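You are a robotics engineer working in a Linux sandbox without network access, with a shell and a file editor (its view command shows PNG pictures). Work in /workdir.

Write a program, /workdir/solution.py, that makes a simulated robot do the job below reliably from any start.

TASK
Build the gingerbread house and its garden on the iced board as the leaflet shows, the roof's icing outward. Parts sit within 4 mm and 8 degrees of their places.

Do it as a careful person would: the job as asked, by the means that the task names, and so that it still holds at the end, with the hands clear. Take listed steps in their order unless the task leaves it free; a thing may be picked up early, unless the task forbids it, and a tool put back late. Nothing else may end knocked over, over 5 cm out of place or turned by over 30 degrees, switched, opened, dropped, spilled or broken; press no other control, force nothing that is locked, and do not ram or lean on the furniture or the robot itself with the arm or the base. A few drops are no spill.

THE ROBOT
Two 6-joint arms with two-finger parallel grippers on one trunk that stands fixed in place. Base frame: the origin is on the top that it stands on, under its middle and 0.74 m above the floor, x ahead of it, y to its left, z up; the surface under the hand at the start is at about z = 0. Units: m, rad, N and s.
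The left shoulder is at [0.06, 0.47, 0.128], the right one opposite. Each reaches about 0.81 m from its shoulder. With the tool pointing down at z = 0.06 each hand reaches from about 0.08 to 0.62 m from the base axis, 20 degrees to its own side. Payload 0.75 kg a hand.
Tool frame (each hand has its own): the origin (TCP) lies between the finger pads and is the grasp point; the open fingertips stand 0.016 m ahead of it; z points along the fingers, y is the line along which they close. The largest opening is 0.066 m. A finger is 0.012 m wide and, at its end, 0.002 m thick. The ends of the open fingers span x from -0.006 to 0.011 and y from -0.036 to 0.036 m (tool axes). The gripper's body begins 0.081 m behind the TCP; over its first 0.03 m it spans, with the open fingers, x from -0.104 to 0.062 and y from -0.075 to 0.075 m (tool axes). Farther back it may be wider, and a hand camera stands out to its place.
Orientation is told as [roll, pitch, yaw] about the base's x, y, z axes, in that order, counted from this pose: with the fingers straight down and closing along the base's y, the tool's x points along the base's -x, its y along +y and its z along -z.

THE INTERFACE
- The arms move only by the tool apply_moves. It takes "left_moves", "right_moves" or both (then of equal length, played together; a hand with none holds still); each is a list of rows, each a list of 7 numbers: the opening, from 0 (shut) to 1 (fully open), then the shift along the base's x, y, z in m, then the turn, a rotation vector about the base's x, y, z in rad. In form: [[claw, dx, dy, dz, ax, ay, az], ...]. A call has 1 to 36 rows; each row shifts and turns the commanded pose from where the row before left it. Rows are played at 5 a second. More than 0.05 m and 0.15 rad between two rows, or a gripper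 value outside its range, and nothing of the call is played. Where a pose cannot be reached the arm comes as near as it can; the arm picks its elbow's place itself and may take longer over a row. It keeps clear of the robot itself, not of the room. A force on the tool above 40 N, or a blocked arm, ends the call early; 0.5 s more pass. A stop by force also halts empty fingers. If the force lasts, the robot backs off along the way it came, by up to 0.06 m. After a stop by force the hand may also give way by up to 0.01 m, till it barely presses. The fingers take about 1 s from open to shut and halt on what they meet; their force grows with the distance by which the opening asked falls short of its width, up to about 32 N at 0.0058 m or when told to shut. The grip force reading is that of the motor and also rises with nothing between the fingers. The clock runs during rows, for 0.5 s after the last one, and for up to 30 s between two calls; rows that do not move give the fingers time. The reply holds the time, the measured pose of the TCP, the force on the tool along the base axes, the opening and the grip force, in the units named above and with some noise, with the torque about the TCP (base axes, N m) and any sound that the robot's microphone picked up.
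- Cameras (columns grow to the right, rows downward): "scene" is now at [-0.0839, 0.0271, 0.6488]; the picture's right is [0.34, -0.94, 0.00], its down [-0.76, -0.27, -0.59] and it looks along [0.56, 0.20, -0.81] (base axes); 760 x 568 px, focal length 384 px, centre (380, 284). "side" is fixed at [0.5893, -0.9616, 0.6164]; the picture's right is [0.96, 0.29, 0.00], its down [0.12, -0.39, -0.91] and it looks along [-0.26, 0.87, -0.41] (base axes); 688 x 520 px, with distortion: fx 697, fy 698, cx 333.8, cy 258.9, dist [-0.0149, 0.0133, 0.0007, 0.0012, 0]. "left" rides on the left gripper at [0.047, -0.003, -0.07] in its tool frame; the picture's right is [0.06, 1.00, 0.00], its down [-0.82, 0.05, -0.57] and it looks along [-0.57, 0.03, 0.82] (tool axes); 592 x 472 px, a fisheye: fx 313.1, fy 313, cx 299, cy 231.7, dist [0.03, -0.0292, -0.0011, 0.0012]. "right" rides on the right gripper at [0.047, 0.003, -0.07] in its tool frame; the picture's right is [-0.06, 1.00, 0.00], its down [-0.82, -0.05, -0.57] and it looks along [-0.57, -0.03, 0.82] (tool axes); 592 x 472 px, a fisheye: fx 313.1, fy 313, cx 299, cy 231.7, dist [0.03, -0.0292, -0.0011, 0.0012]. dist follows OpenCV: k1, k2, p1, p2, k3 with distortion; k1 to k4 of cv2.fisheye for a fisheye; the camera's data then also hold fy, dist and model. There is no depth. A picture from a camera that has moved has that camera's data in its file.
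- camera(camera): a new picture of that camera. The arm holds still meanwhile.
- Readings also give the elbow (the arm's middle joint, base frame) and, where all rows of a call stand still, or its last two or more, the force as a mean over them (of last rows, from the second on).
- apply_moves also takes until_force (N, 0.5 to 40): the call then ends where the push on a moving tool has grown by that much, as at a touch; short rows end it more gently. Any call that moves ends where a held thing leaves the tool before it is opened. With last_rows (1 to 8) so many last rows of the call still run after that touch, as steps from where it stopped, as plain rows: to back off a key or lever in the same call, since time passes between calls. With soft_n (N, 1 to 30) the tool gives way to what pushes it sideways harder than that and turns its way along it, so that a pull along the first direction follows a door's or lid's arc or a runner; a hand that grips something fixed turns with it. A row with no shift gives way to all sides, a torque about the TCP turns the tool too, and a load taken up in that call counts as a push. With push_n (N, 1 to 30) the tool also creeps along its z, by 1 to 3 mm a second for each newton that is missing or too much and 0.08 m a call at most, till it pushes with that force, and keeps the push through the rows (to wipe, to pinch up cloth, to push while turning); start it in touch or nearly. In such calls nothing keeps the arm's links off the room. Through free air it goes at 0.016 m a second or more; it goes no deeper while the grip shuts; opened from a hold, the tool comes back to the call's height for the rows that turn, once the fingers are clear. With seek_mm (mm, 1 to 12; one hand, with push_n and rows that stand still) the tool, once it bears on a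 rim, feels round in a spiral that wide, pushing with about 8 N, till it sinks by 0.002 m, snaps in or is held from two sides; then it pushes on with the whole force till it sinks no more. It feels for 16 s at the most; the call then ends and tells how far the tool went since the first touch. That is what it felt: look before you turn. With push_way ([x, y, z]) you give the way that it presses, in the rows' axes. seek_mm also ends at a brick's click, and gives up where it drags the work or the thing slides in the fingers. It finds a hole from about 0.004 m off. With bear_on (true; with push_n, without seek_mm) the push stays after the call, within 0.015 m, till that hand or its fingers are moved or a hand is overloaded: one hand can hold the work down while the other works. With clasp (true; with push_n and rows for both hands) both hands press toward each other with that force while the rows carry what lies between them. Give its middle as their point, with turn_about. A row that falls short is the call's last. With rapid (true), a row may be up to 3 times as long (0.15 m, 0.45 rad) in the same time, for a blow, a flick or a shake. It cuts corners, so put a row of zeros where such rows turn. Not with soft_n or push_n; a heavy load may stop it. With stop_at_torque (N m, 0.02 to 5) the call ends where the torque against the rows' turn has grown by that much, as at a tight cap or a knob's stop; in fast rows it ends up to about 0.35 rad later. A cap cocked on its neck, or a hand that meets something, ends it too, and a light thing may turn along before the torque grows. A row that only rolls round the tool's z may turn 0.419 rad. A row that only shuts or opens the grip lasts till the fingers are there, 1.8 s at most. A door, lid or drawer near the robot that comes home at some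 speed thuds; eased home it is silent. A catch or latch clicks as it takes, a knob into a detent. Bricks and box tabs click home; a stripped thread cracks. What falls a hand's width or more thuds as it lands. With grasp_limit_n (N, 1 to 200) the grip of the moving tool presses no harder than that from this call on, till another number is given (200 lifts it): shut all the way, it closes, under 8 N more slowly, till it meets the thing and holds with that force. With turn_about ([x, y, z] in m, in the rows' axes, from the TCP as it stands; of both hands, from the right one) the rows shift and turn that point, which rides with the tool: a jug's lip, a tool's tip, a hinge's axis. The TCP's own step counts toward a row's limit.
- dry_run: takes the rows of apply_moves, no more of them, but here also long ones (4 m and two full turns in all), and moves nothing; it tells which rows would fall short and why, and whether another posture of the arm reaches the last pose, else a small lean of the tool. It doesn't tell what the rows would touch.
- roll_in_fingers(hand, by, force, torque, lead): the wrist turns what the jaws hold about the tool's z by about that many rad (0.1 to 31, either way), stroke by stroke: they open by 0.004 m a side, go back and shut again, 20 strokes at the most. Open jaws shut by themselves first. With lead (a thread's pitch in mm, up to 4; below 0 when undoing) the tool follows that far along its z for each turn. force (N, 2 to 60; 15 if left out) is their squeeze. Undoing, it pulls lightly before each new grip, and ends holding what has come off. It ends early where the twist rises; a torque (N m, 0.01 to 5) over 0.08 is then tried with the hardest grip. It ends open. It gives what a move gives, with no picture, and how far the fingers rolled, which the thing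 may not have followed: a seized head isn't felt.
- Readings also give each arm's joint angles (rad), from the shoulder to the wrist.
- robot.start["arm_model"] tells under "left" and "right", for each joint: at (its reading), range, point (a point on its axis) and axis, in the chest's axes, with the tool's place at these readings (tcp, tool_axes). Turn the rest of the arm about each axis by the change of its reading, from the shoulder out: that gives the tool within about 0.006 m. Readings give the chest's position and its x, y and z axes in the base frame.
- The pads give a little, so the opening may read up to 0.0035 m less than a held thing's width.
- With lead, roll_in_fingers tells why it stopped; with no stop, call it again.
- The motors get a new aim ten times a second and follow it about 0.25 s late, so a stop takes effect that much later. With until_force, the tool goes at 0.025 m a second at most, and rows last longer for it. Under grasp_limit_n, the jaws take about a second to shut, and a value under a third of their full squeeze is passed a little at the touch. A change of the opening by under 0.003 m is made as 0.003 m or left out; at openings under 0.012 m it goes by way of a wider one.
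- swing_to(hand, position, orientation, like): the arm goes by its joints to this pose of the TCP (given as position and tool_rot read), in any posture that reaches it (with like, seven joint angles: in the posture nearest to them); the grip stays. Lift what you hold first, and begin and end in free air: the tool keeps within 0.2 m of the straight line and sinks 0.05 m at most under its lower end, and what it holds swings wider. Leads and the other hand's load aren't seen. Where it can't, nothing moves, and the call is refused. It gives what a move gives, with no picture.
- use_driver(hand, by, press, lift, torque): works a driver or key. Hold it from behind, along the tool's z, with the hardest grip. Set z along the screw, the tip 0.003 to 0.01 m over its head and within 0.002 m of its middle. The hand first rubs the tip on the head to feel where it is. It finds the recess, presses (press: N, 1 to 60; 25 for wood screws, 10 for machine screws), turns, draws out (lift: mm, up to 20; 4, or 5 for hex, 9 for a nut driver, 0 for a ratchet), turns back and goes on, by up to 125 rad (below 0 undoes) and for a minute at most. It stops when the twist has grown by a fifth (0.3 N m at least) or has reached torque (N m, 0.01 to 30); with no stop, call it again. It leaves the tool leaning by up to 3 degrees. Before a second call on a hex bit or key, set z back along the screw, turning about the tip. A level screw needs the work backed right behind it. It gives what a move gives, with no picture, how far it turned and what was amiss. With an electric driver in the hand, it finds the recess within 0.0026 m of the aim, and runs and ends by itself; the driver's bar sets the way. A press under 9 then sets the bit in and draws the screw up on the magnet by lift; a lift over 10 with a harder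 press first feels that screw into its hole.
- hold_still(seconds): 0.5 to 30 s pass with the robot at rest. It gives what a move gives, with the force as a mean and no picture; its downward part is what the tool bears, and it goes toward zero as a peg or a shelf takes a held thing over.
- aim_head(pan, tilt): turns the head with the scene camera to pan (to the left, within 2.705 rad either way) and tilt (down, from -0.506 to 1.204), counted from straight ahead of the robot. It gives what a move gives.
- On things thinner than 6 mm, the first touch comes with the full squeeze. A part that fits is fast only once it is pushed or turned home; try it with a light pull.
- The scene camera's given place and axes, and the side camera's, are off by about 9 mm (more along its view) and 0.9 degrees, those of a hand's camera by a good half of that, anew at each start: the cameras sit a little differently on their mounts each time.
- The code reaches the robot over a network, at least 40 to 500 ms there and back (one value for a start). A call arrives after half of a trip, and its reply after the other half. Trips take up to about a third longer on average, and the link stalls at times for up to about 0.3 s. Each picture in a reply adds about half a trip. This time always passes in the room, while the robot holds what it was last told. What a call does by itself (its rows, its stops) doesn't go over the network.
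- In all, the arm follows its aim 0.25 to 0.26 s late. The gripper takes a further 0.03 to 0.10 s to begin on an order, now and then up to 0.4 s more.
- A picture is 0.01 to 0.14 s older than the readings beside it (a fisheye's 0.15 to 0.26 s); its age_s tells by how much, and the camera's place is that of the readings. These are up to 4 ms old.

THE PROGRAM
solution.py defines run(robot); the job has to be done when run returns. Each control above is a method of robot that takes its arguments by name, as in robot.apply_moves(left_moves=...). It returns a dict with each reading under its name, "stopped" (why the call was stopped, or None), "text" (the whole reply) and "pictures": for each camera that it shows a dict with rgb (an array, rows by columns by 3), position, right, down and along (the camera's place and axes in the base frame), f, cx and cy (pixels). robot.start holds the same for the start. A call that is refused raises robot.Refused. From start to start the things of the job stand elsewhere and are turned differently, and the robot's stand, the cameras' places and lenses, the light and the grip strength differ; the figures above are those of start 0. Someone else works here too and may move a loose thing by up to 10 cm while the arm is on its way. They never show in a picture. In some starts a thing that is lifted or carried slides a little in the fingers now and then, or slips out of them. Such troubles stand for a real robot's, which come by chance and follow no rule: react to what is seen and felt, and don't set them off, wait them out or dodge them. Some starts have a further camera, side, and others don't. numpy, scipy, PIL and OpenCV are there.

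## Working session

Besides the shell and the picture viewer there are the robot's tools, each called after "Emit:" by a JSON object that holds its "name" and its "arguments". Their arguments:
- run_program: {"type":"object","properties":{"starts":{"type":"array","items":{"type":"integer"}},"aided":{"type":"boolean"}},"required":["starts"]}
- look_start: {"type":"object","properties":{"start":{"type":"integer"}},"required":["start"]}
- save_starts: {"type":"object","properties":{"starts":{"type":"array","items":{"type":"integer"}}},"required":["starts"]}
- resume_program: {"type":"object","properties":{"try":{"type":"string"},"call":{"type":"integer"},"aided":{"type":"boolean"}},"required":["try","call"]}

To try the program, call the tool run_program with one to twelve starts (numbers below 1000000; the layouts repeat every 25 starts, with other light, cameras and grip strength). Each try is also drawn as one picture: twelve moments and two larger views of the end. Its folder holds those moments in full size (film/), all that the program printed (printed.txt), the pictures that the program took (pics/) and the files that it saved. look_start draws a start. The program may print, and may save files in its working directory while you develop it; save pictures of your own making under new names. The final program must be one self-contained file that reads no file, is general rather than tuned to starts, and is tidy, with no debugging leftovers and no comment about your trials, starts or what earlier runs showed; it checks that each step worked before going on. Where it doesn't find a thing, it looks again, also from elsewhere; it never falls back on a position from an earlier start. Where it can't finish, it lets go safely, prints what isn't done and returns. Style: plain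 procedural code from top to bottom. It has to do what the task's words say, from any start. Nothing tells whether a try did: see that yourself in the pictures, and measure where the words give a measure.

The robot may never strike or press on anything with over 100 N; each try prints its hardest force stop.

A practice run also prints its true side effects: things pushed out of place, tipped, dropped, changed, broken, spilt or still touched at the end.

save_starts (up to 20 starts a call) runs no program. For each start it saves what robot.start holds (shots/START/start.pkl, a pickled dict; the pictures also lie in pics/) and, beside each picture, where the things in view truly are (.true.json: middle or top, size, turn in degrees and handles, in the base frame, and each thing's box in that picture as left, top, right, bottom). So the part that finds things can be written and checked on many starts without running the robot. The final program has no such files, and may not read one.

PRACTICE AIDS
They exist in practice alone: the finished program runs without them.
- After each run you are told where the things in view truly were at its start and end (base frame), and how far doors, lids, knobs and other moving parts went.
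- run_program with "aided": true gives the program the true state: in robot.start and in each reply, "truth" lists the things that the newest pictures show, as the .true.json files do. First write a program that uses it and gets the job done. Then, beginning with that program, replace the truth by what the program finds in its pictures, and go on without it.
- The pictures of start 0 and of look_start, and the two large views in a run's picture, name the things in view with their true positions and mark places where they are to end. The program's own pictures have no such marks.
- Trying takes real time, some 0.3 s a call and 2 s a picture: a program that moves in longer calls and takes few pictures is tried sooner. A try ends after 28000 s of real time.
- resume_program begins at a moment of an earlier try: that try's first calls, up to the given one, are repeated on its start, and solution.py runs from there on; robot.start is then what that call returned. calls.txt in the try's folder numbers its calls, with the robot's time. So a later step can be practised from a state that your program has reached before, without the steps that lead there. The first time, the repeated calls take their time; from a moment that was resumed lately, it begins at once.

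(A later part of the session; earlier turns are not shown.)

```bash
cd /workdir && cat src/e_motion.py src/f_look.py
```

```text
# ---------------------------------------------------------------- keeping clear

MARGIN = 0.02                                       # room to keep on a way through free air
WIDEST = 0.066
BACK_WALL = 0.68
STAND = np.vstack([tube((0, 0, 0), (0, 0, 0.75), 0.055)]
                  + [tube((*place[:2], 0), (*place[:2], top), radius) for place in SHOULDER.values()
                     for top, radius in ((0.025, 0.11), (0.17, 0.07))])
OTHER_JOBS = box_surface((150, 600), (-600, -290), (0, 90), 15)


def reach(arm, tool, near=None, spare=0.0):
    """The joint angles that bring a hand to a pose, with so much to spare before their limits, or None."""
    q = inverse(arm.name, tool @ inv(arm.local), near)
    return q if q is not None and np.minimum(q - arm.offsets - JOINT_LOW, JOINT_HIGH - q + arm.offsets).min() > spare else None


def arm_surface(arm, q, gap):
    elbow, wrist, tool = links(arm.name, q)
    return np.vstack([apply(tool, hand_surface(round(gap / MM))[0]), tube(SHOULDER[arm.name], elbow[:3, 3], 0.06),
                      tube(apply(elbow, (0, 0, -0.04)), apply(elbow, (0, 0, FOREARM + 0.03)), 0.042)])


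def scenery(but=(), more=()):
    """A search tree over the surfaces of everything that a hand must keep clear of."""
    surfaces = [apply(where(thing), thing.shape.surface) for thing in solids(but)]
    return cKDTree(np.vstack([STAND, OTHER_JOBS, *surfaces, *more]), leafsize=32, balanced_tree=False)


def scenery_for(arm, coming=()):
    """The same with the other arm as it stands, and in the postures that it will come to."""
    postures = [q for q in (arm.other.q, *coming) if q is not None]
    return scenery([load_of(arm)], [arm_surface(arm.other, q, arm.other.gap) for q in postures])


def gap_to_link(points, a, b):
    run = (b - a)[:, None]
    along = np.clip(((points - a[:, None]) * run).sum(-1) / (run * run).sum(-1), 0, 1)
    return norm(points - a[:, None] - along[..., None] * run, axis=-1)


def room_at(points, tree, farthest):
    """How far points are from the scenery, the table, the room's walls and the space around the robot's neck."""
    x, y, z = np.moveaxis(points, -1, 0)
    return np.min([tree.query(points, distance_upper_bound=farthest)[0], z - world.floor, world.side_wall - y,
                   BACK_WALL - x, np.maximum(x, abs(y) - 0.2)], 0)


def room(arm, path, gap, tree, load=None):
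    """For each posture, how far the arm stays from all else; load is (shape, pose in the hand)."""
    local, needs = hand_surface(round(gap / MM))
    if load:
        held = apply(load[1], load[0].surface[::1 + len(load[0].surface) // 300])
        local, needs = np.vstack([local, held]), np.r_[needs, np.zeros(len(held))]
    elbows, wrists, tools = np.array([links(arm.name, q) for q in path]).transpose(1, 0, 2, 3)
    points = local @ tools[:, :3, :3].transpose(0, 2, 1) + tools[:, None, :3, 3]
    elbows, wrists = elbows[:, :3, 3], wrists[:, :3, 3]
    far = points[:, norm(local + WRIST_TO_TCP * UP, axis=1) > 0.1][:, ::3]
    own = np.minimum(gap_to_link(far, elbows, wrists) - 0.02, gap_to_link(far, elbows, 0 * elbows + SHOULDER[arm.name]) - 0.06)
    forearm = wrists[:, None] + np.linspace(0, 1, 12)[:, None] * (elbows - wrists)[:, None]
    waist, shoulder, elbow = np.array(path)[:, :3].T
    heel = SHOULDER[arm.name][1] + 0.3 * np.sin(shoulder) * np.sin(waist)
    ahead = UPPER_ARM * np.sin(shoulder + UPPER_BEND) + FOREARM * np.sin(shoulder + elbow)
    return np.min([own.min(1), (room_at(points, tree, 0.04) - needs).min(1), room_at(forearm, tree, 0.08).min(1) - 0.045,
                   world.side_wall - heel - 0.03, ahead - 0.08], 0).clip(max=0.03)


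def held(arm):
    part = load_of(arm)
    return part and (part.shape, part.local)


def between(arm, a, b, step):
    """Postures from a to b, with no part of the hand going farther than step from one to the next."""
    lever = max(0.25, norm(forward(arm.name, a)[:3, 3] - SHOULDER[arm.name]))
    length = norm((b - a) * (lever, lever, 0.4, 0.2, 0.25, 0.15))
    return list(np.linspace(a, b, 2 + int(length / step))[1:])


def route(arm, goal, gap):
    """The corners of a way through free air to a posture, or None."""
    tree, load, ends = scenery_for(arm), held(arm), np.array([arm.q, goal])
    tight = room(arm, ends, gap, tree, load) - 0.002

    def is_free(a, b):
        path = np.array(between(arm, a, b, 0.015))
        needed = np.minimum((tight + 0.03 * norm(path[:, None] - ends, axis=2)).min(1), MARGIN)
        return all((room(arm, path[k::4], gap, tree, load) >= needed[k::4]).all() for k in range(min(4, len(path))))

    if is_free(*ends):
        return [goal]
    branches = [[[arm.q]], [[goal]]]
    for k in range(240):
        side = k % 2
        branch = branches[side][0 if k < 6 else RANDOM.integers(len(branches[side]))]
        if k < 6:
            corner = reach(arm, shift(z=0.05 * (1 + k // 2)) @ forward(arm.name, branch[-1]), branch[-1])
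        else:
            toward = RANDOM.uniform(0, 0.6, 6) * (ends[1 - side] - branch[-1]) * RANDOM.integers(2)
            corner = branch[-1] + toward + RANDOM.normal((0, -0.25, 0, 0, 0.1, 0), 0.2) * RANDOM.uniform(0.2, 1.2)
            corner = np.clip(corner, JOINT_LOW + arm.offsets, JOINT_HIGH + arm.offsets)
        if corner is None or not is_free(branch[-1], corner):
            continue
        branches[side].append(branch + [corner])
        for facing in branches[1 - side][:-4:-1]:
            if is_free(corner, facing[-1]):
                way = branch + [corner] + facing[::-1]
                return (way[::-1] if side else way)[1:]
    return None


# ---------------------------------------------------------------- moving the arms
# Friction keeps each joint short of its command by a play, on whichever side it came from, and its weight adds
# a sag.  Commands are led by both, and both are learnt from the readings after each free move.

PLAY = np.array([2, 10, 6.5, 2, 2.5, 2.5]) / 1000
SAG = np.array([0, -13, -7.5, 0, 0, 0]) / 1000


def burden(q):
    """By what factor the arm's weight scales each joint's sag and play in a posture."""
    lever = UPPER_ARM * np.sin(q[1] + UPPER_BEND) + 0.75 * FOREARM * np.sin(q[1] + q[2])
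    return np.array([1, max(lever / 0.275, 0.45), 1, 1, 1, 1])


def take_readings(reply):
    for arm in world.arms:
        note_joints(arm, joint_reading(reply, arm.name))
        arm.gap = reply[arm.name + "_finger_gap"]


def aim_at_reading(arm):
    arm.aim, arm.sent = arm.reading, forward(arm.name, arm.reading)


def command(arm, aims, openings, **options):
    """Play joint commands and gaps as rows."""
    rows = []
    for arm.aim, arm.opening in zip(aims, openings):
        tool = forward(arm.name, arm.aim)
        step = np.r_[tool[:3, 3] - arm.sent[:3, 3], to_vector(tool @ inv(arm.sent))[3:]]
        count = 1 + int(max(norm(step[:3]) / 0.049, norm(step[3:]) / 0.149))
        step = np.round(step / count, 4)
        rows += [[float(np.clip(arm.opening / WIDEST, 0, 1)), *map(float, step)]] * count
        arm.sent[:3, 3] += count * step[:3]
        arm.sent[:3, :3] = from_vector(count * step)[:3, :3] @ arm.sent[:3, :3]
    for first in range(0, len(rows), 36):
        reply = world.robot.apply_moves(**{arm.name + "_moves": rows[first:first + 36]}, **options)
        take_readings(reply)
        if reply["stopped"] or "out of reach" in reply["text"]:
            aim_at_reading(arm)
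            raise Trouble(f"the {arm.name} arm was stopped: {reply['stopped'] or 'out of reach'}")


def follow(arm, path, openings=None, rest=1, touching=False):
    """Move along postures, one to a row."""
    openings = list(np.broadcast_to(arm.opening if openings is None else openings, len(path)))
    lead, last, aims = arm.aim - arm.reading, arm.q, []
    start, sides = arm.reading, np.zeros(6)
    for q in path:
        moves = abs(q - last) > 0.0006
        sides, last = np.where(moves, np.sign(q - last), sides), np.where(moves, q, last)
        lead = np.where(sides == 0, lead, (arm.sag + sides * arm.play) * burden(q))
        if not aims:
            aims.append(arm.reading + lead)
        aims.append(last - arm.offsets + lead)
    command(arm, aims + aims[-1:] * rest, openings[:1] + openings + openings[-1:] * rest)
    miss = np.where(sides == 0, 0, arm.aim - arm.reading - lead) / burden(arm.q)
    if abs(miss).max() > 0.2:
        aim_at_reading(arm)
        raise Trouble(f"the {arm.name} arm didn't follow")
    if not touching:
        turned = (sides * arm.sides < 0) & (norm(arm.reading - start) < 0.15)
        arm.play = np.clip(arm.play + turned * sides * miss / 4, 0.3 * PLAY, 1.6 * PLAY)
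        arm.sag = arm.sag + miss * np.where(turned, 0.75, 1)
    arm.sides = np.where(sides == 0, arm.sides, sides)


def lines(arm, tools, step, start=None):
    """Postures along straight lines through tool poses, or None where they leave the arm's reach."""
    path = [arm.q if start is None else start]
    for tool in tools:
        begin = forward(arm.name, path[-1]) @ arm.local
        move = to_vector(inv(begin) @ tool)
        for share in np.linspace(0, 1, 2 + int(max(norm(move[:3]), 0.25 * norm(move[3:])) / step))[1:]:
            path.append(reach(arm, begin @ from_vector(share * move), path[-1], -0.06))
            if path[-1] is None:
                return None
    return path[1:]


def glide(arm, *tools, step=0.01, **options):
    """Move the hand in straight lines through tool poses."""
    path = lines(arm, tools, step)
    if path is None:
        raise Trouble(f"the {arm.name} hand can't get there in a straight line")
    follow(arm, path, **options)


def settle(arm, tool, within, tries=3):
    """Move the hand straight to a pose, and again till it rests near enough to it."""
    for _ in range(tries):
        distance, angle = apart(where(arm), tool)
        if max(distance, 0.08 * angle) < within:
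            break
        glide(arm, tool)


def set_gap(arm, gap, rows=3):
    command(arm, [arm.aim] * rows, [gap] * rows)


def set_squeeze(arm, newtons):
    command(arm, [arm.aim] * 2, [arm.opening] * 2, grasp_limit_n=newtons)


def travel(arm, goal, gap=None):
    """Go to a posture through free air; the other arm makes way if its hand is empty."""
    gap, other = arm.opening if gap is None else gap, arm.other
    if goal is None:
        raise NoWay(f"the {arm.name} hand can't reach that far")
    widest, load = max(gap, arm.gap), held(arm)
    points = arm_surface(arm, goal, widest)
    if load:
        points = np.vstack([points, apply(forward(arm.name, goal) @ load[1], load[0].surface)])
    movable = not load_of(other) and goal is not arm.home and norm(other.q - other.home) > 0.1
    crowded = movable and cKDTree(arm_surface(other, other.q, other.gap)).query(points)[0].min() < 0.05
    corners = None if crowded else route(arm, goal, widest)
    if corners is None and movable:
        travel(other, other.home)
        corners = route(arm, goal, widest)
    if corners is None:
        raise NoWay(f"there is no free way for the {arm.name} arm")
    path = []
    for a, b in zip([arm.q] + corners, corners):
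        path += between(arm, a, b, 0.03 if load_of(arm) else 0.04)
        path.append(b)
    if len(path) > 5 and room(arm, [goal], gap, scenery_for(arm), held(arm))[0] < 0.028:
        follow(arm, path[:-3], gap)
        path = path[-3:]
    follow(arm, path, gap)


# ---------------------------------------------------------------- looking around

def viewpoints(arm, point, distances, steepest=0.25, coming=()):
    """Postures with room around them from which the camera looks at a point, between its fingers."""
    tree, found = scenery_for(arm, coming), []
    for _ in range(2500):
        way = unit(RANDOM.standard_normal(3))
        way[2] = -abs(way[2])
        if way[2] > -steepest:
            continue
        eye = from_axes(RANDOM.standard_normal(3), way, point - way * RANDOM.uniform(*distances))
        q = reach(arm, eye @ turn("x", -18 * DEG) @ inv(arm.camera.local))
        if q is not None and abs(q[3]) < 1.4 and room(arm, [q], WIDEST, tree)[0] > 0.028:
            found.append(q)
            if len(found) == 40:
                break
    return found


def view_worth(arm, q, things):
    """How much a picture from a posture would add to what is known of a part, and of its place on a second thing."""
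    view, tool = Record(**vars(arm.lens)), forward(arm.name, q)
    view.pose = tool @ arm.camera.local
    mask_hands(view, tool, WIDEST)
    part, noise, worth = things[0], 0, 0
    for thing in things:
        (edges, own), pose = figure(thing), where(thing)
        slope = contour(view, edges, pose, in_the_way(thing) + [(a, pose @ b, c, d) for a, b, c, d in own]).slope
        information = slope.T @ slope * 300 / (60 + len(slope)) + inv(spread(8, 8))
        noise += carried(inv(where(part)) @ pose, inv(information) + blur_of(view, thing))
        worth += 3 * np.log(min(len(slope) + 1, 60 if thing is part else 150))
    prior = doubt(part, things[1] if things[1:] else arm.camera) + part.leeway / 25
    return worth - 2 * is_edge_on(view, part) - np.linalg.slogdet(inv(inv(prior) + inv(noise)) + spread(0.25, 0.4))[1]


def look(arm, *things):
    """Take a picture and learn from it; tells for each of the things whether it shows."""
    view = photograph(arm)
    return [sight(view, thing) for thing in things]


def watch(arm, things, coming=(), views=1):
    """Bring a free hand's camera to where it sees things well, and look, till each has shown in so many views."""
    middle = apply(where(things[0]), things[0].shape.surface.mean(0))
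    options = viewpoints(arm, middle, (0.13, 0.25), 0.1, coming) + viewpoints(arm, middle, (0.25, 0.42), 0.1, coming)[:20]
    if room(arm, [arm.q], WIDEST, scenery_for(arm, coming))[0] > 0.025 and arm.opening == WIDEST:
        options.append(arm.q)
    seen = np.zeros(len(things), int)
    for _ in range(views + 3):
        if not options or seen.min() >= views:
            break
        best = max(options, key=lambda q: view_worth(arm, q, things) - 0.3 * norm(q - arm.q))
        with suppress(NoWay):
            if best is not arm.q:
                travel(arm, best, WIDEST)
            seen += look(arm, *things[::-1])[::-1]
        options = [q for q in options if apart(forward(arm.name, q), forward(arm.name, best))[0] > 0.05]
    return seen > 0


def look_down(point):
    """A picture of a spot on the table from high above, by the nearer free hand that can take one."""
    for arm in sorted(world.arms, key=lambda arm: norm(SHOULDER[arm.name][:2] - point[:2])):
        options = [] if load_of(arm) else viewpoints(arm, np.r_[point[:2], 0], (0.33, 0.42), 0.85)
        options.sort(key=lambda q: norm(q - arm.q) + 4 * (forward(arm.name, q) @ arm.camera.local)[2, 2])
        for q in options[:3]:
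            with suppress(NoWay):
                travel(arm, q, WIDEST)
                return photograph(arm)
    return None


def spots_around(point):
    return [np.add(point[:2], step) for step in ((0, 0), (0, 0), (0, 0.12), (0, -0.12), (0.1, 0), (-0.1, 0))]


def find_fixture(thing, near):
    """Find the board, the rack or the tray, looking from one place after another."""
    headings = heading(thing.local) + np.arange(-25, 26) * 3 * DEG if is_found(thing) else np.arange(120) * 3 * DEG
    for spot in spots_around(near):
        view = look_down(spot)
        if view:
            sight_fingers(view)
            if discover(view, thing, spot, 0.15, headings, 120):
                return view
    raise Trouble(f"the {thing.name} can't be found")


def sight_fixtures(view):
    for thing in (world.board, world.rack, world.tray):
        if is_found(thing):
            sight(view, thing)


def calibrate(views):
    """Learn the errors of the joints and the cameras' mounts from pictures taken in very different postures."""
    for arm, things in zip(world.arms, ((world.board, world.rack), (world.tray, world.board))):
        taken = [arm.q]
        for k in range(6):
            options = viewpoints(arm, where(things[k % 2])[:3, 3], (0.28, 0.42), 0.55)
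            if options:
                taken.append(max(options, key=lambda q: min(norm((q - done) * (2, 2, 2, 1, 1, 0.4)) for done in taken)))
                travel(arm, taken[-1], (WIDEST, 0.04, WIDEST)[k % 3])
                views.append(photograph(arm))
                sight_fingers(views[-1])
                sight_fixtures(views[-1])
        travel(arm, arm.home, WIDEST)
    world.covariance = world.first_covariance.copy()
    for view in views:
        recall(view)
        sight_fingers(view)
        sight_fixtures(view)


def recall(view):
    """Bring the arms' model to where they stood for a view."""
    for arm, reading in zip(world.arms, view.readings):
        note_joints(arm, reading)
    view.pose = where(view.arm.camera)
    mask_hands(view, where(view.arm), view.gap)


def spot_lollipop(view, part):
    """Search a view for a lollipop that lies about."""
    camera = view.arm.camera
    shaky = influence(camera) @ world.covariance @ influence(camera).T
    for pose in lying_lollipops(view, part.shape.cue):
        result = fit(view, part.shape.edges, pose, 2 * LYING + carried(inv(pose), shaky))
        if is_good(result, 20, 0.6):
            put(part, None, result.pose, 4 * LYING, LYING)
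            part.lost = False
            absorb(view, part, result)
            return True
    return False


def find_lollipop(part):
    """Find a lollipop, looking from one place after another."""
    near = where(part)[:2, 3]
    put(part, None, shift(*near, -1), LYING)
    everywhere = sorted(product((0.17, 0.42), (-0.2, 0.0, 0.2, 0.4)), key=lambda spot: norm(near - spot))
    for spot in [near] + everywhere:
        view = look_down(np.array(spot))
        if view and spot_lollipop(view, part):
            return


def find_side_wall(views):
    """Measure where the table meets the wall behind the rack, by the step in colour along that line."""
    first = max(0.56, apply(where(world.rack), RACK.surface)[:, 1].max() + 0.01)
    lines_y = np.arange(first, 0.85, 0.002)
    points = box(np.arange(100, 560, 6), lines_y / MM, [0]).reshape(-1, len(lines_y), 3)
    total, weight = np.zeros(len(lines_y)), np.full(len(lines_y), 2)
    for view in views:
        spots = pixels(view, points)
        shown = in_frame(view, spots) & (sample(view.hidden, spots, 0) == 0)
        for part in stock(world.rack):
            shown[shown] = ~hits(part.shape, where(part), view.pose[:3, 3], points[shown], False)
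        slopes = gaussian_filter1d(np.log(sample(view.rgb, spots) + 12), 1.5, axis=1, order=1)
        steps = np.ma.median(np.ma.array(slopes, mask=~np.dstack([shown] * 3)), 0).filled(0)
        enough = shown.sum(0) >= 20
        total += enough * norm(steps - gaussian_filter1d(steps, 6, axis=0), axis=1)
        weight += enough
    strength = total / weight
    world.side_wall = lines_y[strength.argmax()] + 0.006 if strength.max() > 0.008 else max(world.side_wall, first)


def survey():
    """Find everything, with the hands kept high until the arms' errors are known."""
    for arm in world.arms[::-1]:
        travel(arm, arm.home, WIDEST)
    views = [find_fixture(thing, near) for thing, near in
             ((world.board, (0.27, 0.18)), (world.rack, (0.33, 0.46)), (world.tray, (0.3, -0.12)))]
    calibrate(views)
    for part, view in product(world.parts[-2:], views[::-1]):
        recall(view)
        spot_lollipop(view, part) if part.lost else sight(view, part)
    for near in ((0.56, 0.15), (0.6, -0.3)):
        leaflet_pose = search(views, LEAFLET.edges, np.array(near), 0.15, np.arange(-108, -70, 3) * DEG)[0]
        add_thing("leaflet", LEAFLET, None, leaflet_pose, NUDGE)
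    set_gap(world.arms[0], WIDEST, 1)
    find_side_wall(views)
    for part in world.parts[-2:]:
        if part.lost:
            find_lollipop(part)
    world.floor = 0.0
```

```bash
cd /workdir && cat tail.py tp.py dv.py; ls runs | tail -30
```

```text
# ================================================================ DEV TAIL
import pickle, time, sys, os, traceback, io
np.set_printoptions(precision=1, suppress=True, linewidth=200)
DEV = Record(calls=0, pic=0, truth=None, log=None, t0=time.time(), moves=[], truths={})
def mm(p): return np.round(to_vector(p) * np.r_[[1000] * 3, [1 / DEG] * 3], 2)
def say(*a):
    if DEV.log is None: DEV.log = open('log.txt', 'w')
    print(f'[{DEV.calls}]', *a, file=DEV.log, flush=True)
SHAPES = {k: v for k, v in list(globals().items()) if isinstance(v, Record) and hasattr(v, 'edges')}
SHAPES.update(LOLLIPOPS)
class _P(pickle.Pickler):
    def persistent_id(s, o):
        if isinstance(o, Record):
            for k, v in SHAPES.items():
                if v is o: return k
        if isinstance(o, _Robot): return 'robot'
        if isinstance(o, np.ndarray) and o.ndim >= 2 and o.shape[:2] == (472, 592): return 'img%d' % o.ndim
    def reducer_override(s, o):
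        if o is Record: return eval, ('Record',)
        return NotImplemented
class _U(pickle.Unpickler):
    def persistent_load(s, k): return None if k == 'robot' else np.zeros((472, 592, 3), np.float32) if k == 'img3' else np.zeros((472, 592), np.uint8) if k == 'img2' else SHAPES[k]
    def find_class(s, m, n):
        return (lambda _: Record) if n == 'eval' else super().find_class(m, n)
def dump(path, extra=None):
    os.makedirs(os.path.dirname(path), exist_ok=True)
    with open(path, 'wb') as f: _P(f, 4).dump((vars(world), extra))
def restore(path):
    d, extra = _U(open(path, 'rb')).load(); vars(world).clear(); vars(world).update(d); return extra
class _Robot:
    def __init__(s, r): s.r = r; s.start = r.start; s.Refused = r.Refused
    def __getattr__(s, n):
        f = getattr(s.r, n)
        def g(**k):
            DEV.calls += 1
            r = f(**k)
            if n == 'apply_moves':
                DEV.reply = r
                h = 'left' if 'left_moves' in k else 'right'
                DEV.moves.append((DEV.calls, h, len(k[h + '_moves']), r['time'], world.arms[h == 'right'].aim.copy(), joint_reading(r, h), r[h + '_ft_force'], r[h + '_finger_gap']))
                extra = [l for l in r['text'].split('\n') if any(w in l.lower() for w in ('sound', 'hear', 'short', 'could not', 'thud', 'crack'))]
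                if r['stopped'] or extra: say('REPLY', r['stopped'], extra)
            if r.get('truth'): DEV.truth = r['truth']; DEV.truths[DEV.calls] = r['truth']
            return r
        return g
def wrap(name):
    def deco(f):
        if name not in globals(): return
        g = globals()[name]
        globals()[name] = lambda *a, **k: f(g, *a, **k)
    return deco
@wrap('photograph')
def _(g, arm):
    v = g(arm); v.call = DEV.calls; dump(f'st/{DEV.calls}.pkl', v); cv2.imwrite(f'st/{DEV.calls}.png', np.uint8(v.rgb[..., ::-1]), [cv2.IMWRITE_PNG_COMPRESSION, 1]); return v
@wrap('sight')
def _(g, view, thing, *a, **k):
    DEV.fits = []; before = inv(view.pose) @ where(thing); DEV.sur = -1; eye = apply(inv(where(thing)), view.pose[:3, 3]) * 100
    ok = g(view, thing, *a, **k)
    say(f'  sight {view.call}{view.arm.name[0]} {thing.name}', 'ok' if ok else 'NO', ' '.join(f'{r.count}/{r.share:.2f}s{getattr(r, "sur", -1):.0f}' for r in DEV.fits), *((mm(inv(before) @ inv(view.pose) @ where(thing)),) if ok else ()), 'eye%d,%d,%d' % tuple(eye) if thing in world.parts else '')
    return ok
@wrap('surprise')
def _(g, *a):
    DEV.sur = a[2].sur = g(*a); return DEV.sur
@wrap('fit')
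def _(g, *a, **k):
    r = g(*a, **k); getattr(DEV, 'fits', []).append(r); return r
@wrap('sight_fingers')
def _(g, view):
    DEV.fits = []; g(view); say(f'  fingers {view.call}{view.arm.name[0]}', ' '.join(f'{r.count}/{r.share:.2f}' for r in DEV.fits), mm(inv(view.arm.mount) @ view.arm.camera.local))
@wrap('discover')
def _(g, view, thing, *a):
    DEV.fits = []; ok = g(view, thing, *a); say(f'  discover {view.call}{view.arm.name[0]} {thing.name}', ok, ' '.join(f'{r.count}/{r.share:.2f}' for r in DEV.fits), mm(where(thing)) if ok else ''); return ok
@wrap('travel')
def _(g, arm, goal, *a):
    t = time.process_time(); g(arm, goal, *a); say(f'travel {arm.name}', mm(where(arm))[:3], 'err', mm(inv(forward(arm.name, goal)) @ arm.on.local), f'cpu {time.process_time() - t:.1f}')
@wrap('survey')
def _(g):
    r = g()
    for a in world.arms: say(a.name, 'offsets', a.offsets / DEG, 'sd', np.sqrt(np.diag(world.covariance)[a.on.rows]) / DEG)
    for t in solids(world.parts): say(t.name, mm(where(t)))
    say('side wall', world.side_wall); ck('surveyed')
    return r
def ck(tag):
    dump(f'ck/{DEV.calls}.pkl'); say('=== CK', DEV.calls, tag, 't', round(time.time() - DEV.t0))
@wrap('take')
def _(g, part, hold):
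    ck(f'take {part.name} {hold.arm.name} grip {mm(hold.grip.pose @ PINCH)} cost {hold.cost:.1f}'); g(part, hold)
@wrap('set_down')
def _(g, part, hold):
    ck(f'set_down {part.name} {hold.arm.name} q {hold.q}'); g(part, hold); result(part)
@wrap('nudge')
def _(g, part):
    ck(f'nudge {part.name}'); g(part); result(part)
@wrap('inspect')
def _(g):
    say('=== INSPECT'); g()
    for p in world.parts: result(p)
@wrap('lay_aside')
def _(g, part):
    ck(f'lay_aside {part.name}'); g(part)
def result(part):
    o, a = off_goal(part); say('RESULT', part.name, 'LOST' * part.lost, o / MM, round(a / DEG, 1), 'true', true_off(part))
def true_of(thing):
    m = apply(where(thing), (0, 0, thing.shape.height / 2)); c = [t for t in DEV.truth or [] if thing.name.split()[-1] in t['name'] and thing.name.split()[0].replace('yellow', '').replace('red', '') in t['name']]
    return min(c, key=lambda t: norm(m - t['centre']), default=None)
def true_off(part):
    b, p = true_of(world.board), true_of(part)
    if not (b and p): return ''
    h = heading(where(world.board)); y = h + (b['yaw'] * DEG - h + np.pi / 2) % np.pi - np.pi / 2; h = np.clip(h, y - .5 * DEG, y + .5 * DEG)
    return (apply(inv(shift(*b['centre'][:2]) @ turn('z', h)), p['centre']) - apply(part.goal, (0, 0, part.shape.height / 2))) / MM, p['tilt']
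@wrap('hand_over')
def _(g, part, h):
    ck(f'hand_over {part.name} grip {mm(h.grip.pose @ PINCH)}'); g(part, h)
@wrap('glide')
def _(g, arm, *tools, **k):
    g(arm, *tools, **k); p = load_of(arm); f = p.local if p else np.eye(4)
    say(f'   glide {arm.name[0]}{"*" * k.get("touching", 0)} err', mm(inv(tools[-1] @ f) @ where(arm) @ f), 'F', DEV.reply[arm.name + '_ft_force'])
@wrap('close_on')
def _(g, arm, *a):
    try: g(arm, *a)
    finally: say('   closed', arm.gap, DEV.reply[arm.name + '_grip_force'])
@wrap('insert')
def _(g, arm, part, goal, way):
    r = g(arm, part, goal, way); say('INSERT', part.name, r, mm(inv(where(world.board) @ goal) @ where(part))); return r
@wrap('spot_lollipop')
def _(g, view, part):
    DEV.fits = []; r = g(view, part)
    if DEV.fits: say('  spot', view.call, part.name, r, ' '.join(f'{r.count}/{r.share:.2f}' for r in DEV.fits), mm(where(part) @ shift(z=.034))[:3] if r else '')
    return r
_print = print
def print(*a, **k):
    if not k: say('PRINT', *a)
    _print(*a, **k)
_run = run
def run(robot):
    try:
        if RESUME:
            restore(RESUME); world.robot = _Robot(robot); DEV.calls = int(os.path.basename(RESUME)[:-4]); world.robot.start['time'] and take_readings(world.robot.start); (globals().get('experiment') or build)()
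        else:
            _run(_Robot(robot))
            if 'experiment' in globals(): experiment()
    except Exception:
        print(traceback.format_exc()[-200:]); say(traceback.format_exc())
    pickle.dump(DEV.moves, open('moves.pkl', 'wb')); pickle.dump(DEV.truths, open('truths.pkl', 'wb'))
    print('calls', DEV.calls, 'real', round(time.time() - DEV.t0), 'cpu', round(time.process_time()), 'sim', DEV.reply['time'])
from dv import *
import time
T=pickle.load(open('truth.pkl','rb'))
def layout(n):
    set_up(Fake(n)); world.floor=0; world.side_wall=.62
    t=T[n]
    def g(name): return [shift(*x['centre'][:2])@turn('z',x['yaw']*DEG) for x in t if name in x['name']]
    put(world.board,None,g('board')[0],NUDGE); put(world.rack,None,g('door')[0]@shift(y=-.06),NUDGE); put(world.tray,None,g('stick')[0]@shift(y=.095),NUDGE)
    for p,x in zip(world.parts[-2:],[x for x in t if x['name']=='lollipop']):
        a=(x['yaw']-90)*DEG; way=unit(np.r_[np.cos(a),np.sin(a),.09])
        put(p,None,from_axes(UP,way,np.array(x['centre'])-.034*way),NUDGE)
    add_thing('leaflet',LEAFLET,None,shift(.49,.16)@turn('z',-np.pi/2)); add_thing('leaflet',LEAFLET,None,shift(.55,-.33)@turn('z',-np.pi/2))
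    for a in world.arms: note_joints(a,a.home)
if __name__=='__main__':
  for n in map(int,sys.argv[1:]):
    layout(n); out=[]; t0=time.time()
    for part in world.parts:
        if world.parts.index(part)<int(os.environ.get('FROM',0)): put(part,world.board,part.goal,IN_SLOT); continue
        try:
            starts=best_holds(part,[where(part)],.035,.08); s=''
            if not starts: starts=best_holds(part,[where(part)],.035,.02); s='~'
            while True:
                a,b,h=plan(part,starts,.12 if s in '~' else .02); s+=a.arm.name[0].upper()
                if b: s+=f'{a.cost:.0f}{b.cost:.0f}'; break
                starts=[Record(arm=a.arm.other,grip=Record(**{**vars(h.grip),'pose':h.grip.pose@PINCH@from_vector(RANDOM.normal(0,(.001,0,.001,0,.02,0)))@inv(PINCH)}),cost=0)]
                if len(s)>4: s+='loop'; break
        except Trouble as e: s='X%d/%d'%(len(starts),len(best_holds(part,release_poses(part),part.entry+.02,.12)))
        out.append(s); put(part,world.board,part.goal,IN_SLOT)
    print(n,mm(where(world.board))[[0,1,5]],' '.join(out),f'{time.time()-t0:.0f}s',flush=True)
# load src + dev tail offline
import glob,pickle,json,sys,os
import numpy as np
RESUME=None
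for _f in sorted(glob.glob('/workdir/src/*.py'))+['/workdir/tail.py']: exec(compile(open(_f).read(),_f,'exec'))
DEV.log=sys.stdout
from PIL import Image
def rd(n): return glob.glob(f'/workdir/runs/{n}' if '_' in str(n) else f'/workdir/runs/{int(n):03d}_*')[0]
def calls(n): return sorted(int(os.path.basename(f)[:-4]) for f in glob.glob(rd(n)+'/st/*.pkl'))
def picfile(n,call):
    f=f'{rd(n)}/st/{call}.png'
    return f if os.path.exists(f) else [f for f in sorted(glob.glob(rd(n)+'/pics/*t.png')) if '/000_' not in f][calls(n).index(call)]
def load(n,call):
    v=restore(f'{rd(n)}/st/{call}.pkl')
    v.rgb=np.asarray(Image.open(picfile(n,call)).convert('RGB'),np.float32)
    mask_hands(v,where(v.arm),v.gap); return v
def bgr(v,g=0.8): return (255*(np.clip(v.rgb[:,:,::-1],0,255)/255.)**g).astype(np.uint8)
def tile(ims,cols,path='/workdir/v/a.png'):
    h=max(i.shape[0] for i in ims); w=max(i.shape[1] for i in ims)
    ims=[cv2.copyMakeBorder(i,0,h-i.shape[0],0,w-i.shape[1],cv2.BORDER_CONSTANT) for i in ims]
    while len(ims)%cols: ims.append(ims[0]*0)
    cv2.imwrite(path,np.vstack([np.hstack(ims[i:i+cols]) for i in range(0,len(ims),cols)]))
def draw(v,fits,k=2,crop=None):
    im=bgr(v); im[v.hidden>0]=im[v.hidden>0]//4*3+np.uint8([30,0,0]); im=cv2.resize(im,None,fx=k,fy=k,interpolation=cv2.INTER_CUBIC)
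    for f in fits:
        if not hasattr(f,'outline'): continue
        for s,ok in zip(f.outline.spots,f.found): cv2.circle(im,tuple(np.int32((s+.5)*k*4-2)),4,(255,255,0) if ok else (255,0,255),-1,cv2.LINE_AA,2)
    if crop: im=im[int(crop[1]*k):int(crop[3]*k),int(crop[0]*k):int(crop[2]*k)]
    cv2.putText(im,str(v.call),(5,22),0,0.7,(0,255,255),2)
    return im
class Fake:
    def __init__(s,n): s.start=pickle.load(open(f'/workdir/shots/{n}/start.pkl','rb'))
    def swing_to(s,**k): pass

def survey_views(n,last):
    vs=[load(n,c) for c in calls(n) if c<=last]
    restore(f'{rd(n)}/st/{vs[-1].call}.pkl')
    for v in vs: v.arm=world.arms[v.arm.name=='right']; recall(v)
    return vs
016_start33
016_start34
016_start35
016_start36
016_start42
016_start43
017_start32
018_start32
019_start29
019_start30
019_start31
019_start35
019_start37
019_start39
019_start43
019_start45
020_start35
021_start35
022_start1000
022_start115
022_start2001
022_start216
022_start3002
022_start31017
022_start40003
022_start507
022_start60008
022_start709
022_start811
022_start900013
```

```bash
cd /workdir && sed -i 's/world.side_wall=.62/world.side_wall={6:.692,8:.692,11:.692,16:.746,12:.592}.get(n,.644)/' tp.py && (OMP_NUM_THREADS=1 timeout 560 python3 tp.py 13 23 19 21 22 24 > v/tp1.txt 2>&1 &  OMP_NUM_THREADS=1 timeout 560 python3 tp.py 0 12 17 4 15 > v/tp2.txt 2>&1; wait); cat v/tp1.txt v/tp2.txt
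```

```text
13 [173. 163.  93.] L11 L00 L00 L00 L00 L00 L21 R10 L22 R01 L11 R11 L11 RL00 L21 36s
23 [193. 172.  90.] L00 L00 L00 L00 L00 L00 L11 R10 L11 L01 L11 L01 L11 RL00 L21 30s
19 [359. 143. -88.] L11 L00 L00 L00 L00 L00 L21 L11 R11 L12 R11 L11 R11 R32 RL01 28s
21 [283. 221. -90.] L11 L00 L00 L00 L00 L00 L11 L11 R11 L11 L12 L01 L11 R21 LRL00 38s
22 [342. 205.  86.] L11 L00 L00 L00 L00 L00 L11 L10 L11 L01 L11 L01 L11 RL00 R23 39s
24 [266. 199. -87.] L10 L00 L00 L00 L00 L00 L11 L11 R11 L01 L12 L01 L11 LR00 L32 41s
0 [227. 148.  93.] L00 L00 L00 L00 L00 L00 L21 R10 L22 R01 L22 L11 L11 L21 RL00 36s
12 [255. 132.  -7.] L00 L00 L00 L00 L00 L00 L22 L11 LRL00 R11 R12 R01 RL01 ~LR01 LR01 39s
17 [292. 142. -88.] L00 L00 L00 L00 L00 L00 L21 L11 R10 L01 R01 L01 R11 ~LR00 RL00 36s
4 [261. 147. -19.] L00 L00 L00 L00 L00 L00 L21 L11 LRL00 L11 R11 L01 RL01 L32 LR01 34s
15 [338. 135. -89.] L00 L00 L00 L00 L00 L00 L21 L11 R10 L11 R11 L01 R11 R21 RL00 38s
```

```bash
cd /workdir && cat lg; for r in runs/022_*; do echo "== $r"; grep -n "PRINT" $r/log.txt | cut -c1-150; done
```

```text
#!/bin/bash
# lg run from to
d=$(ls -d /workdir/runs/$1* | head -1)
awk -v a=$2 -v b=$3 '{n=substr($1,2,length($1)-2)+0} n>=a && n<=b' $d/log.txt | sed -E 's/ +/ /g; s/\[ /[/g; s/\. / /g; s/\.\]/]/g; s/-0 /0 /g' | cut -c1-${4:-150}
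== runs/022_start1000
542:[331] PRINT lower tree half: it can't be seen over its place
561:[344] PRINT lower tree half: it can't be seen over its place
579:[357] PRINT lower tree half: it can't be seen over its place
597:[371] PRINT lower tree half: it can't be seen over its place
1117:[762] PRINT The house and its garden are built.
1118:[762] PRINT calls 762 real 3101 cpu 201 sim 1587.9
== runs/022_start115
924:[647] PRINT red lollipop: it can't be seen in the hand
937:[658] PRINT red lollipop: it can't be seen in the hand
950:[669] PRINT red lollipop: it can't be seen in the hand
962:[680] PRINT red lollipop: it can't be seen in the hand
1002:[719] PRINT red lollipop: it can't be seen over its place
1167:[794] PRINT The house and its garden are built.
1168:[794] PRINT calls 794 real 3174 cpu 241 sim 1839.6
== runs/022_start2001
435:[248] PRINT candy stick: it isn't where it was
997:[700] PRINT red lollipop: the right hand can't get there in a straight line
1009:[711] PRINT red lollipop: the fingers didn't get around it
1023:[725] PRINT red lollipop: the fingers didn't get around it
1139:[799] PRINT The house and its garden are built.
1140:[799] PRINT calls 799 real 3369 cpu 230 sim 1762.7
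== runs/022_start216
977:[669] PRINT The house and its garden are built.
978:[669] PRINT calls 669 real 2432 cpu 171 sim 1350.0
== runs/022_start3002
842:[588] PRINT red lollipop: it can't be seen in the hand
856:[602] PRINT red lollipop: it can't be seen in the hand
869:[613] PRINT red lollipop: it can't be seen in the hand
882:[625] PRINT red lollipop: it can't be seen in the hand
895:[638] PRINT red lollipop: it can't be seen in the hand
1072:[712] PRINT The house and its garden are built.
1073:[712] PRINT calls 712 real 3096 cpu 237 sim 1868.4
== runs/022_start31017
958:[628] PRINT The house and its garden are built.
959:[628] PRINT calls 628 real 2278 cpu 172 sim 1362.0
== runs/022_start40003
878:[566] PRINT The house and its garden are built.
879:[566] PRINT calls 566 real 2108 cpu 159 sim 1216.3
== runs/022_start507
532:[330] PRINT lower tree half: the fingers didn't get around it
564:[360] PRINT lower tree half: the fingers didn't get around it
838:[592] PRINT yellow lollipop: it isn't where it was
854:[608] PRINT yellow lollipop: there is no free way for the left arm
856:[608] PRINT yellow lollipop: there is no free way for the left arm
890:[633] PRINT red lollipop: it isn't where it was
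895:[636] PRINT red lollipop: it isn't where it was
939:[690] PRINT red lollipop: the fingers didn't get around it
1054:[751] PRINT The house and its garden are built.
1055:[751] PRINT calls 751 real 3046 cpu 256 sim 1776.3
== runs/022_start60008
895:[606] PRINT The house and its garden are built.
896:[606] PRINT calls 606 real 2529 cpu 167 sim 1459.5
== runs/022_start709
887:[584] PRINT The house and its garden are built.
888:[584] PRINT calls 584 real 2304 cpu 165 sim 1389.3
== runs/022_start811
907:[603] PRINT The house and its garden are built.
908:[603] PRINT calls 603 real 2127 cpu 157 sim 1230.7
== runs/022_start900013
532:[328] PRINT lower tree half: no way was found to bring the lower tree half to its place
533:[328] PRINT lower tree half: no way was found to bring the lower tree half to its place
534:[328] PRINT lower tree half: no way was found to bring the lower tree half to its place
535:[328] PRINT lower tree half: no way was found to bring the lower tree half to its place
536:[328] PRINT lower tree half: no way was found to bring the lower tree half to its place
836:[546] PRINT lower tree half: no way was found to bring the lower tree half to its place
837:[546] PRINT lower tree half: no way was found to bring the lower tree half to its place
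838:[546] PRINT lower tree half: no way was found to bring the lower tree half to its place
839:[546] PRINT lower tree half: no way was found to bring the lower tree half to its place
840:[546] PRINT lower tree half: no way was found to bring the lower tree half to its place
907:[564] PRINT Not done: lower tree half, pointed tree half
908:[564] PRINT calls 564 real 2262 cpu 177 sim 1405.8
```

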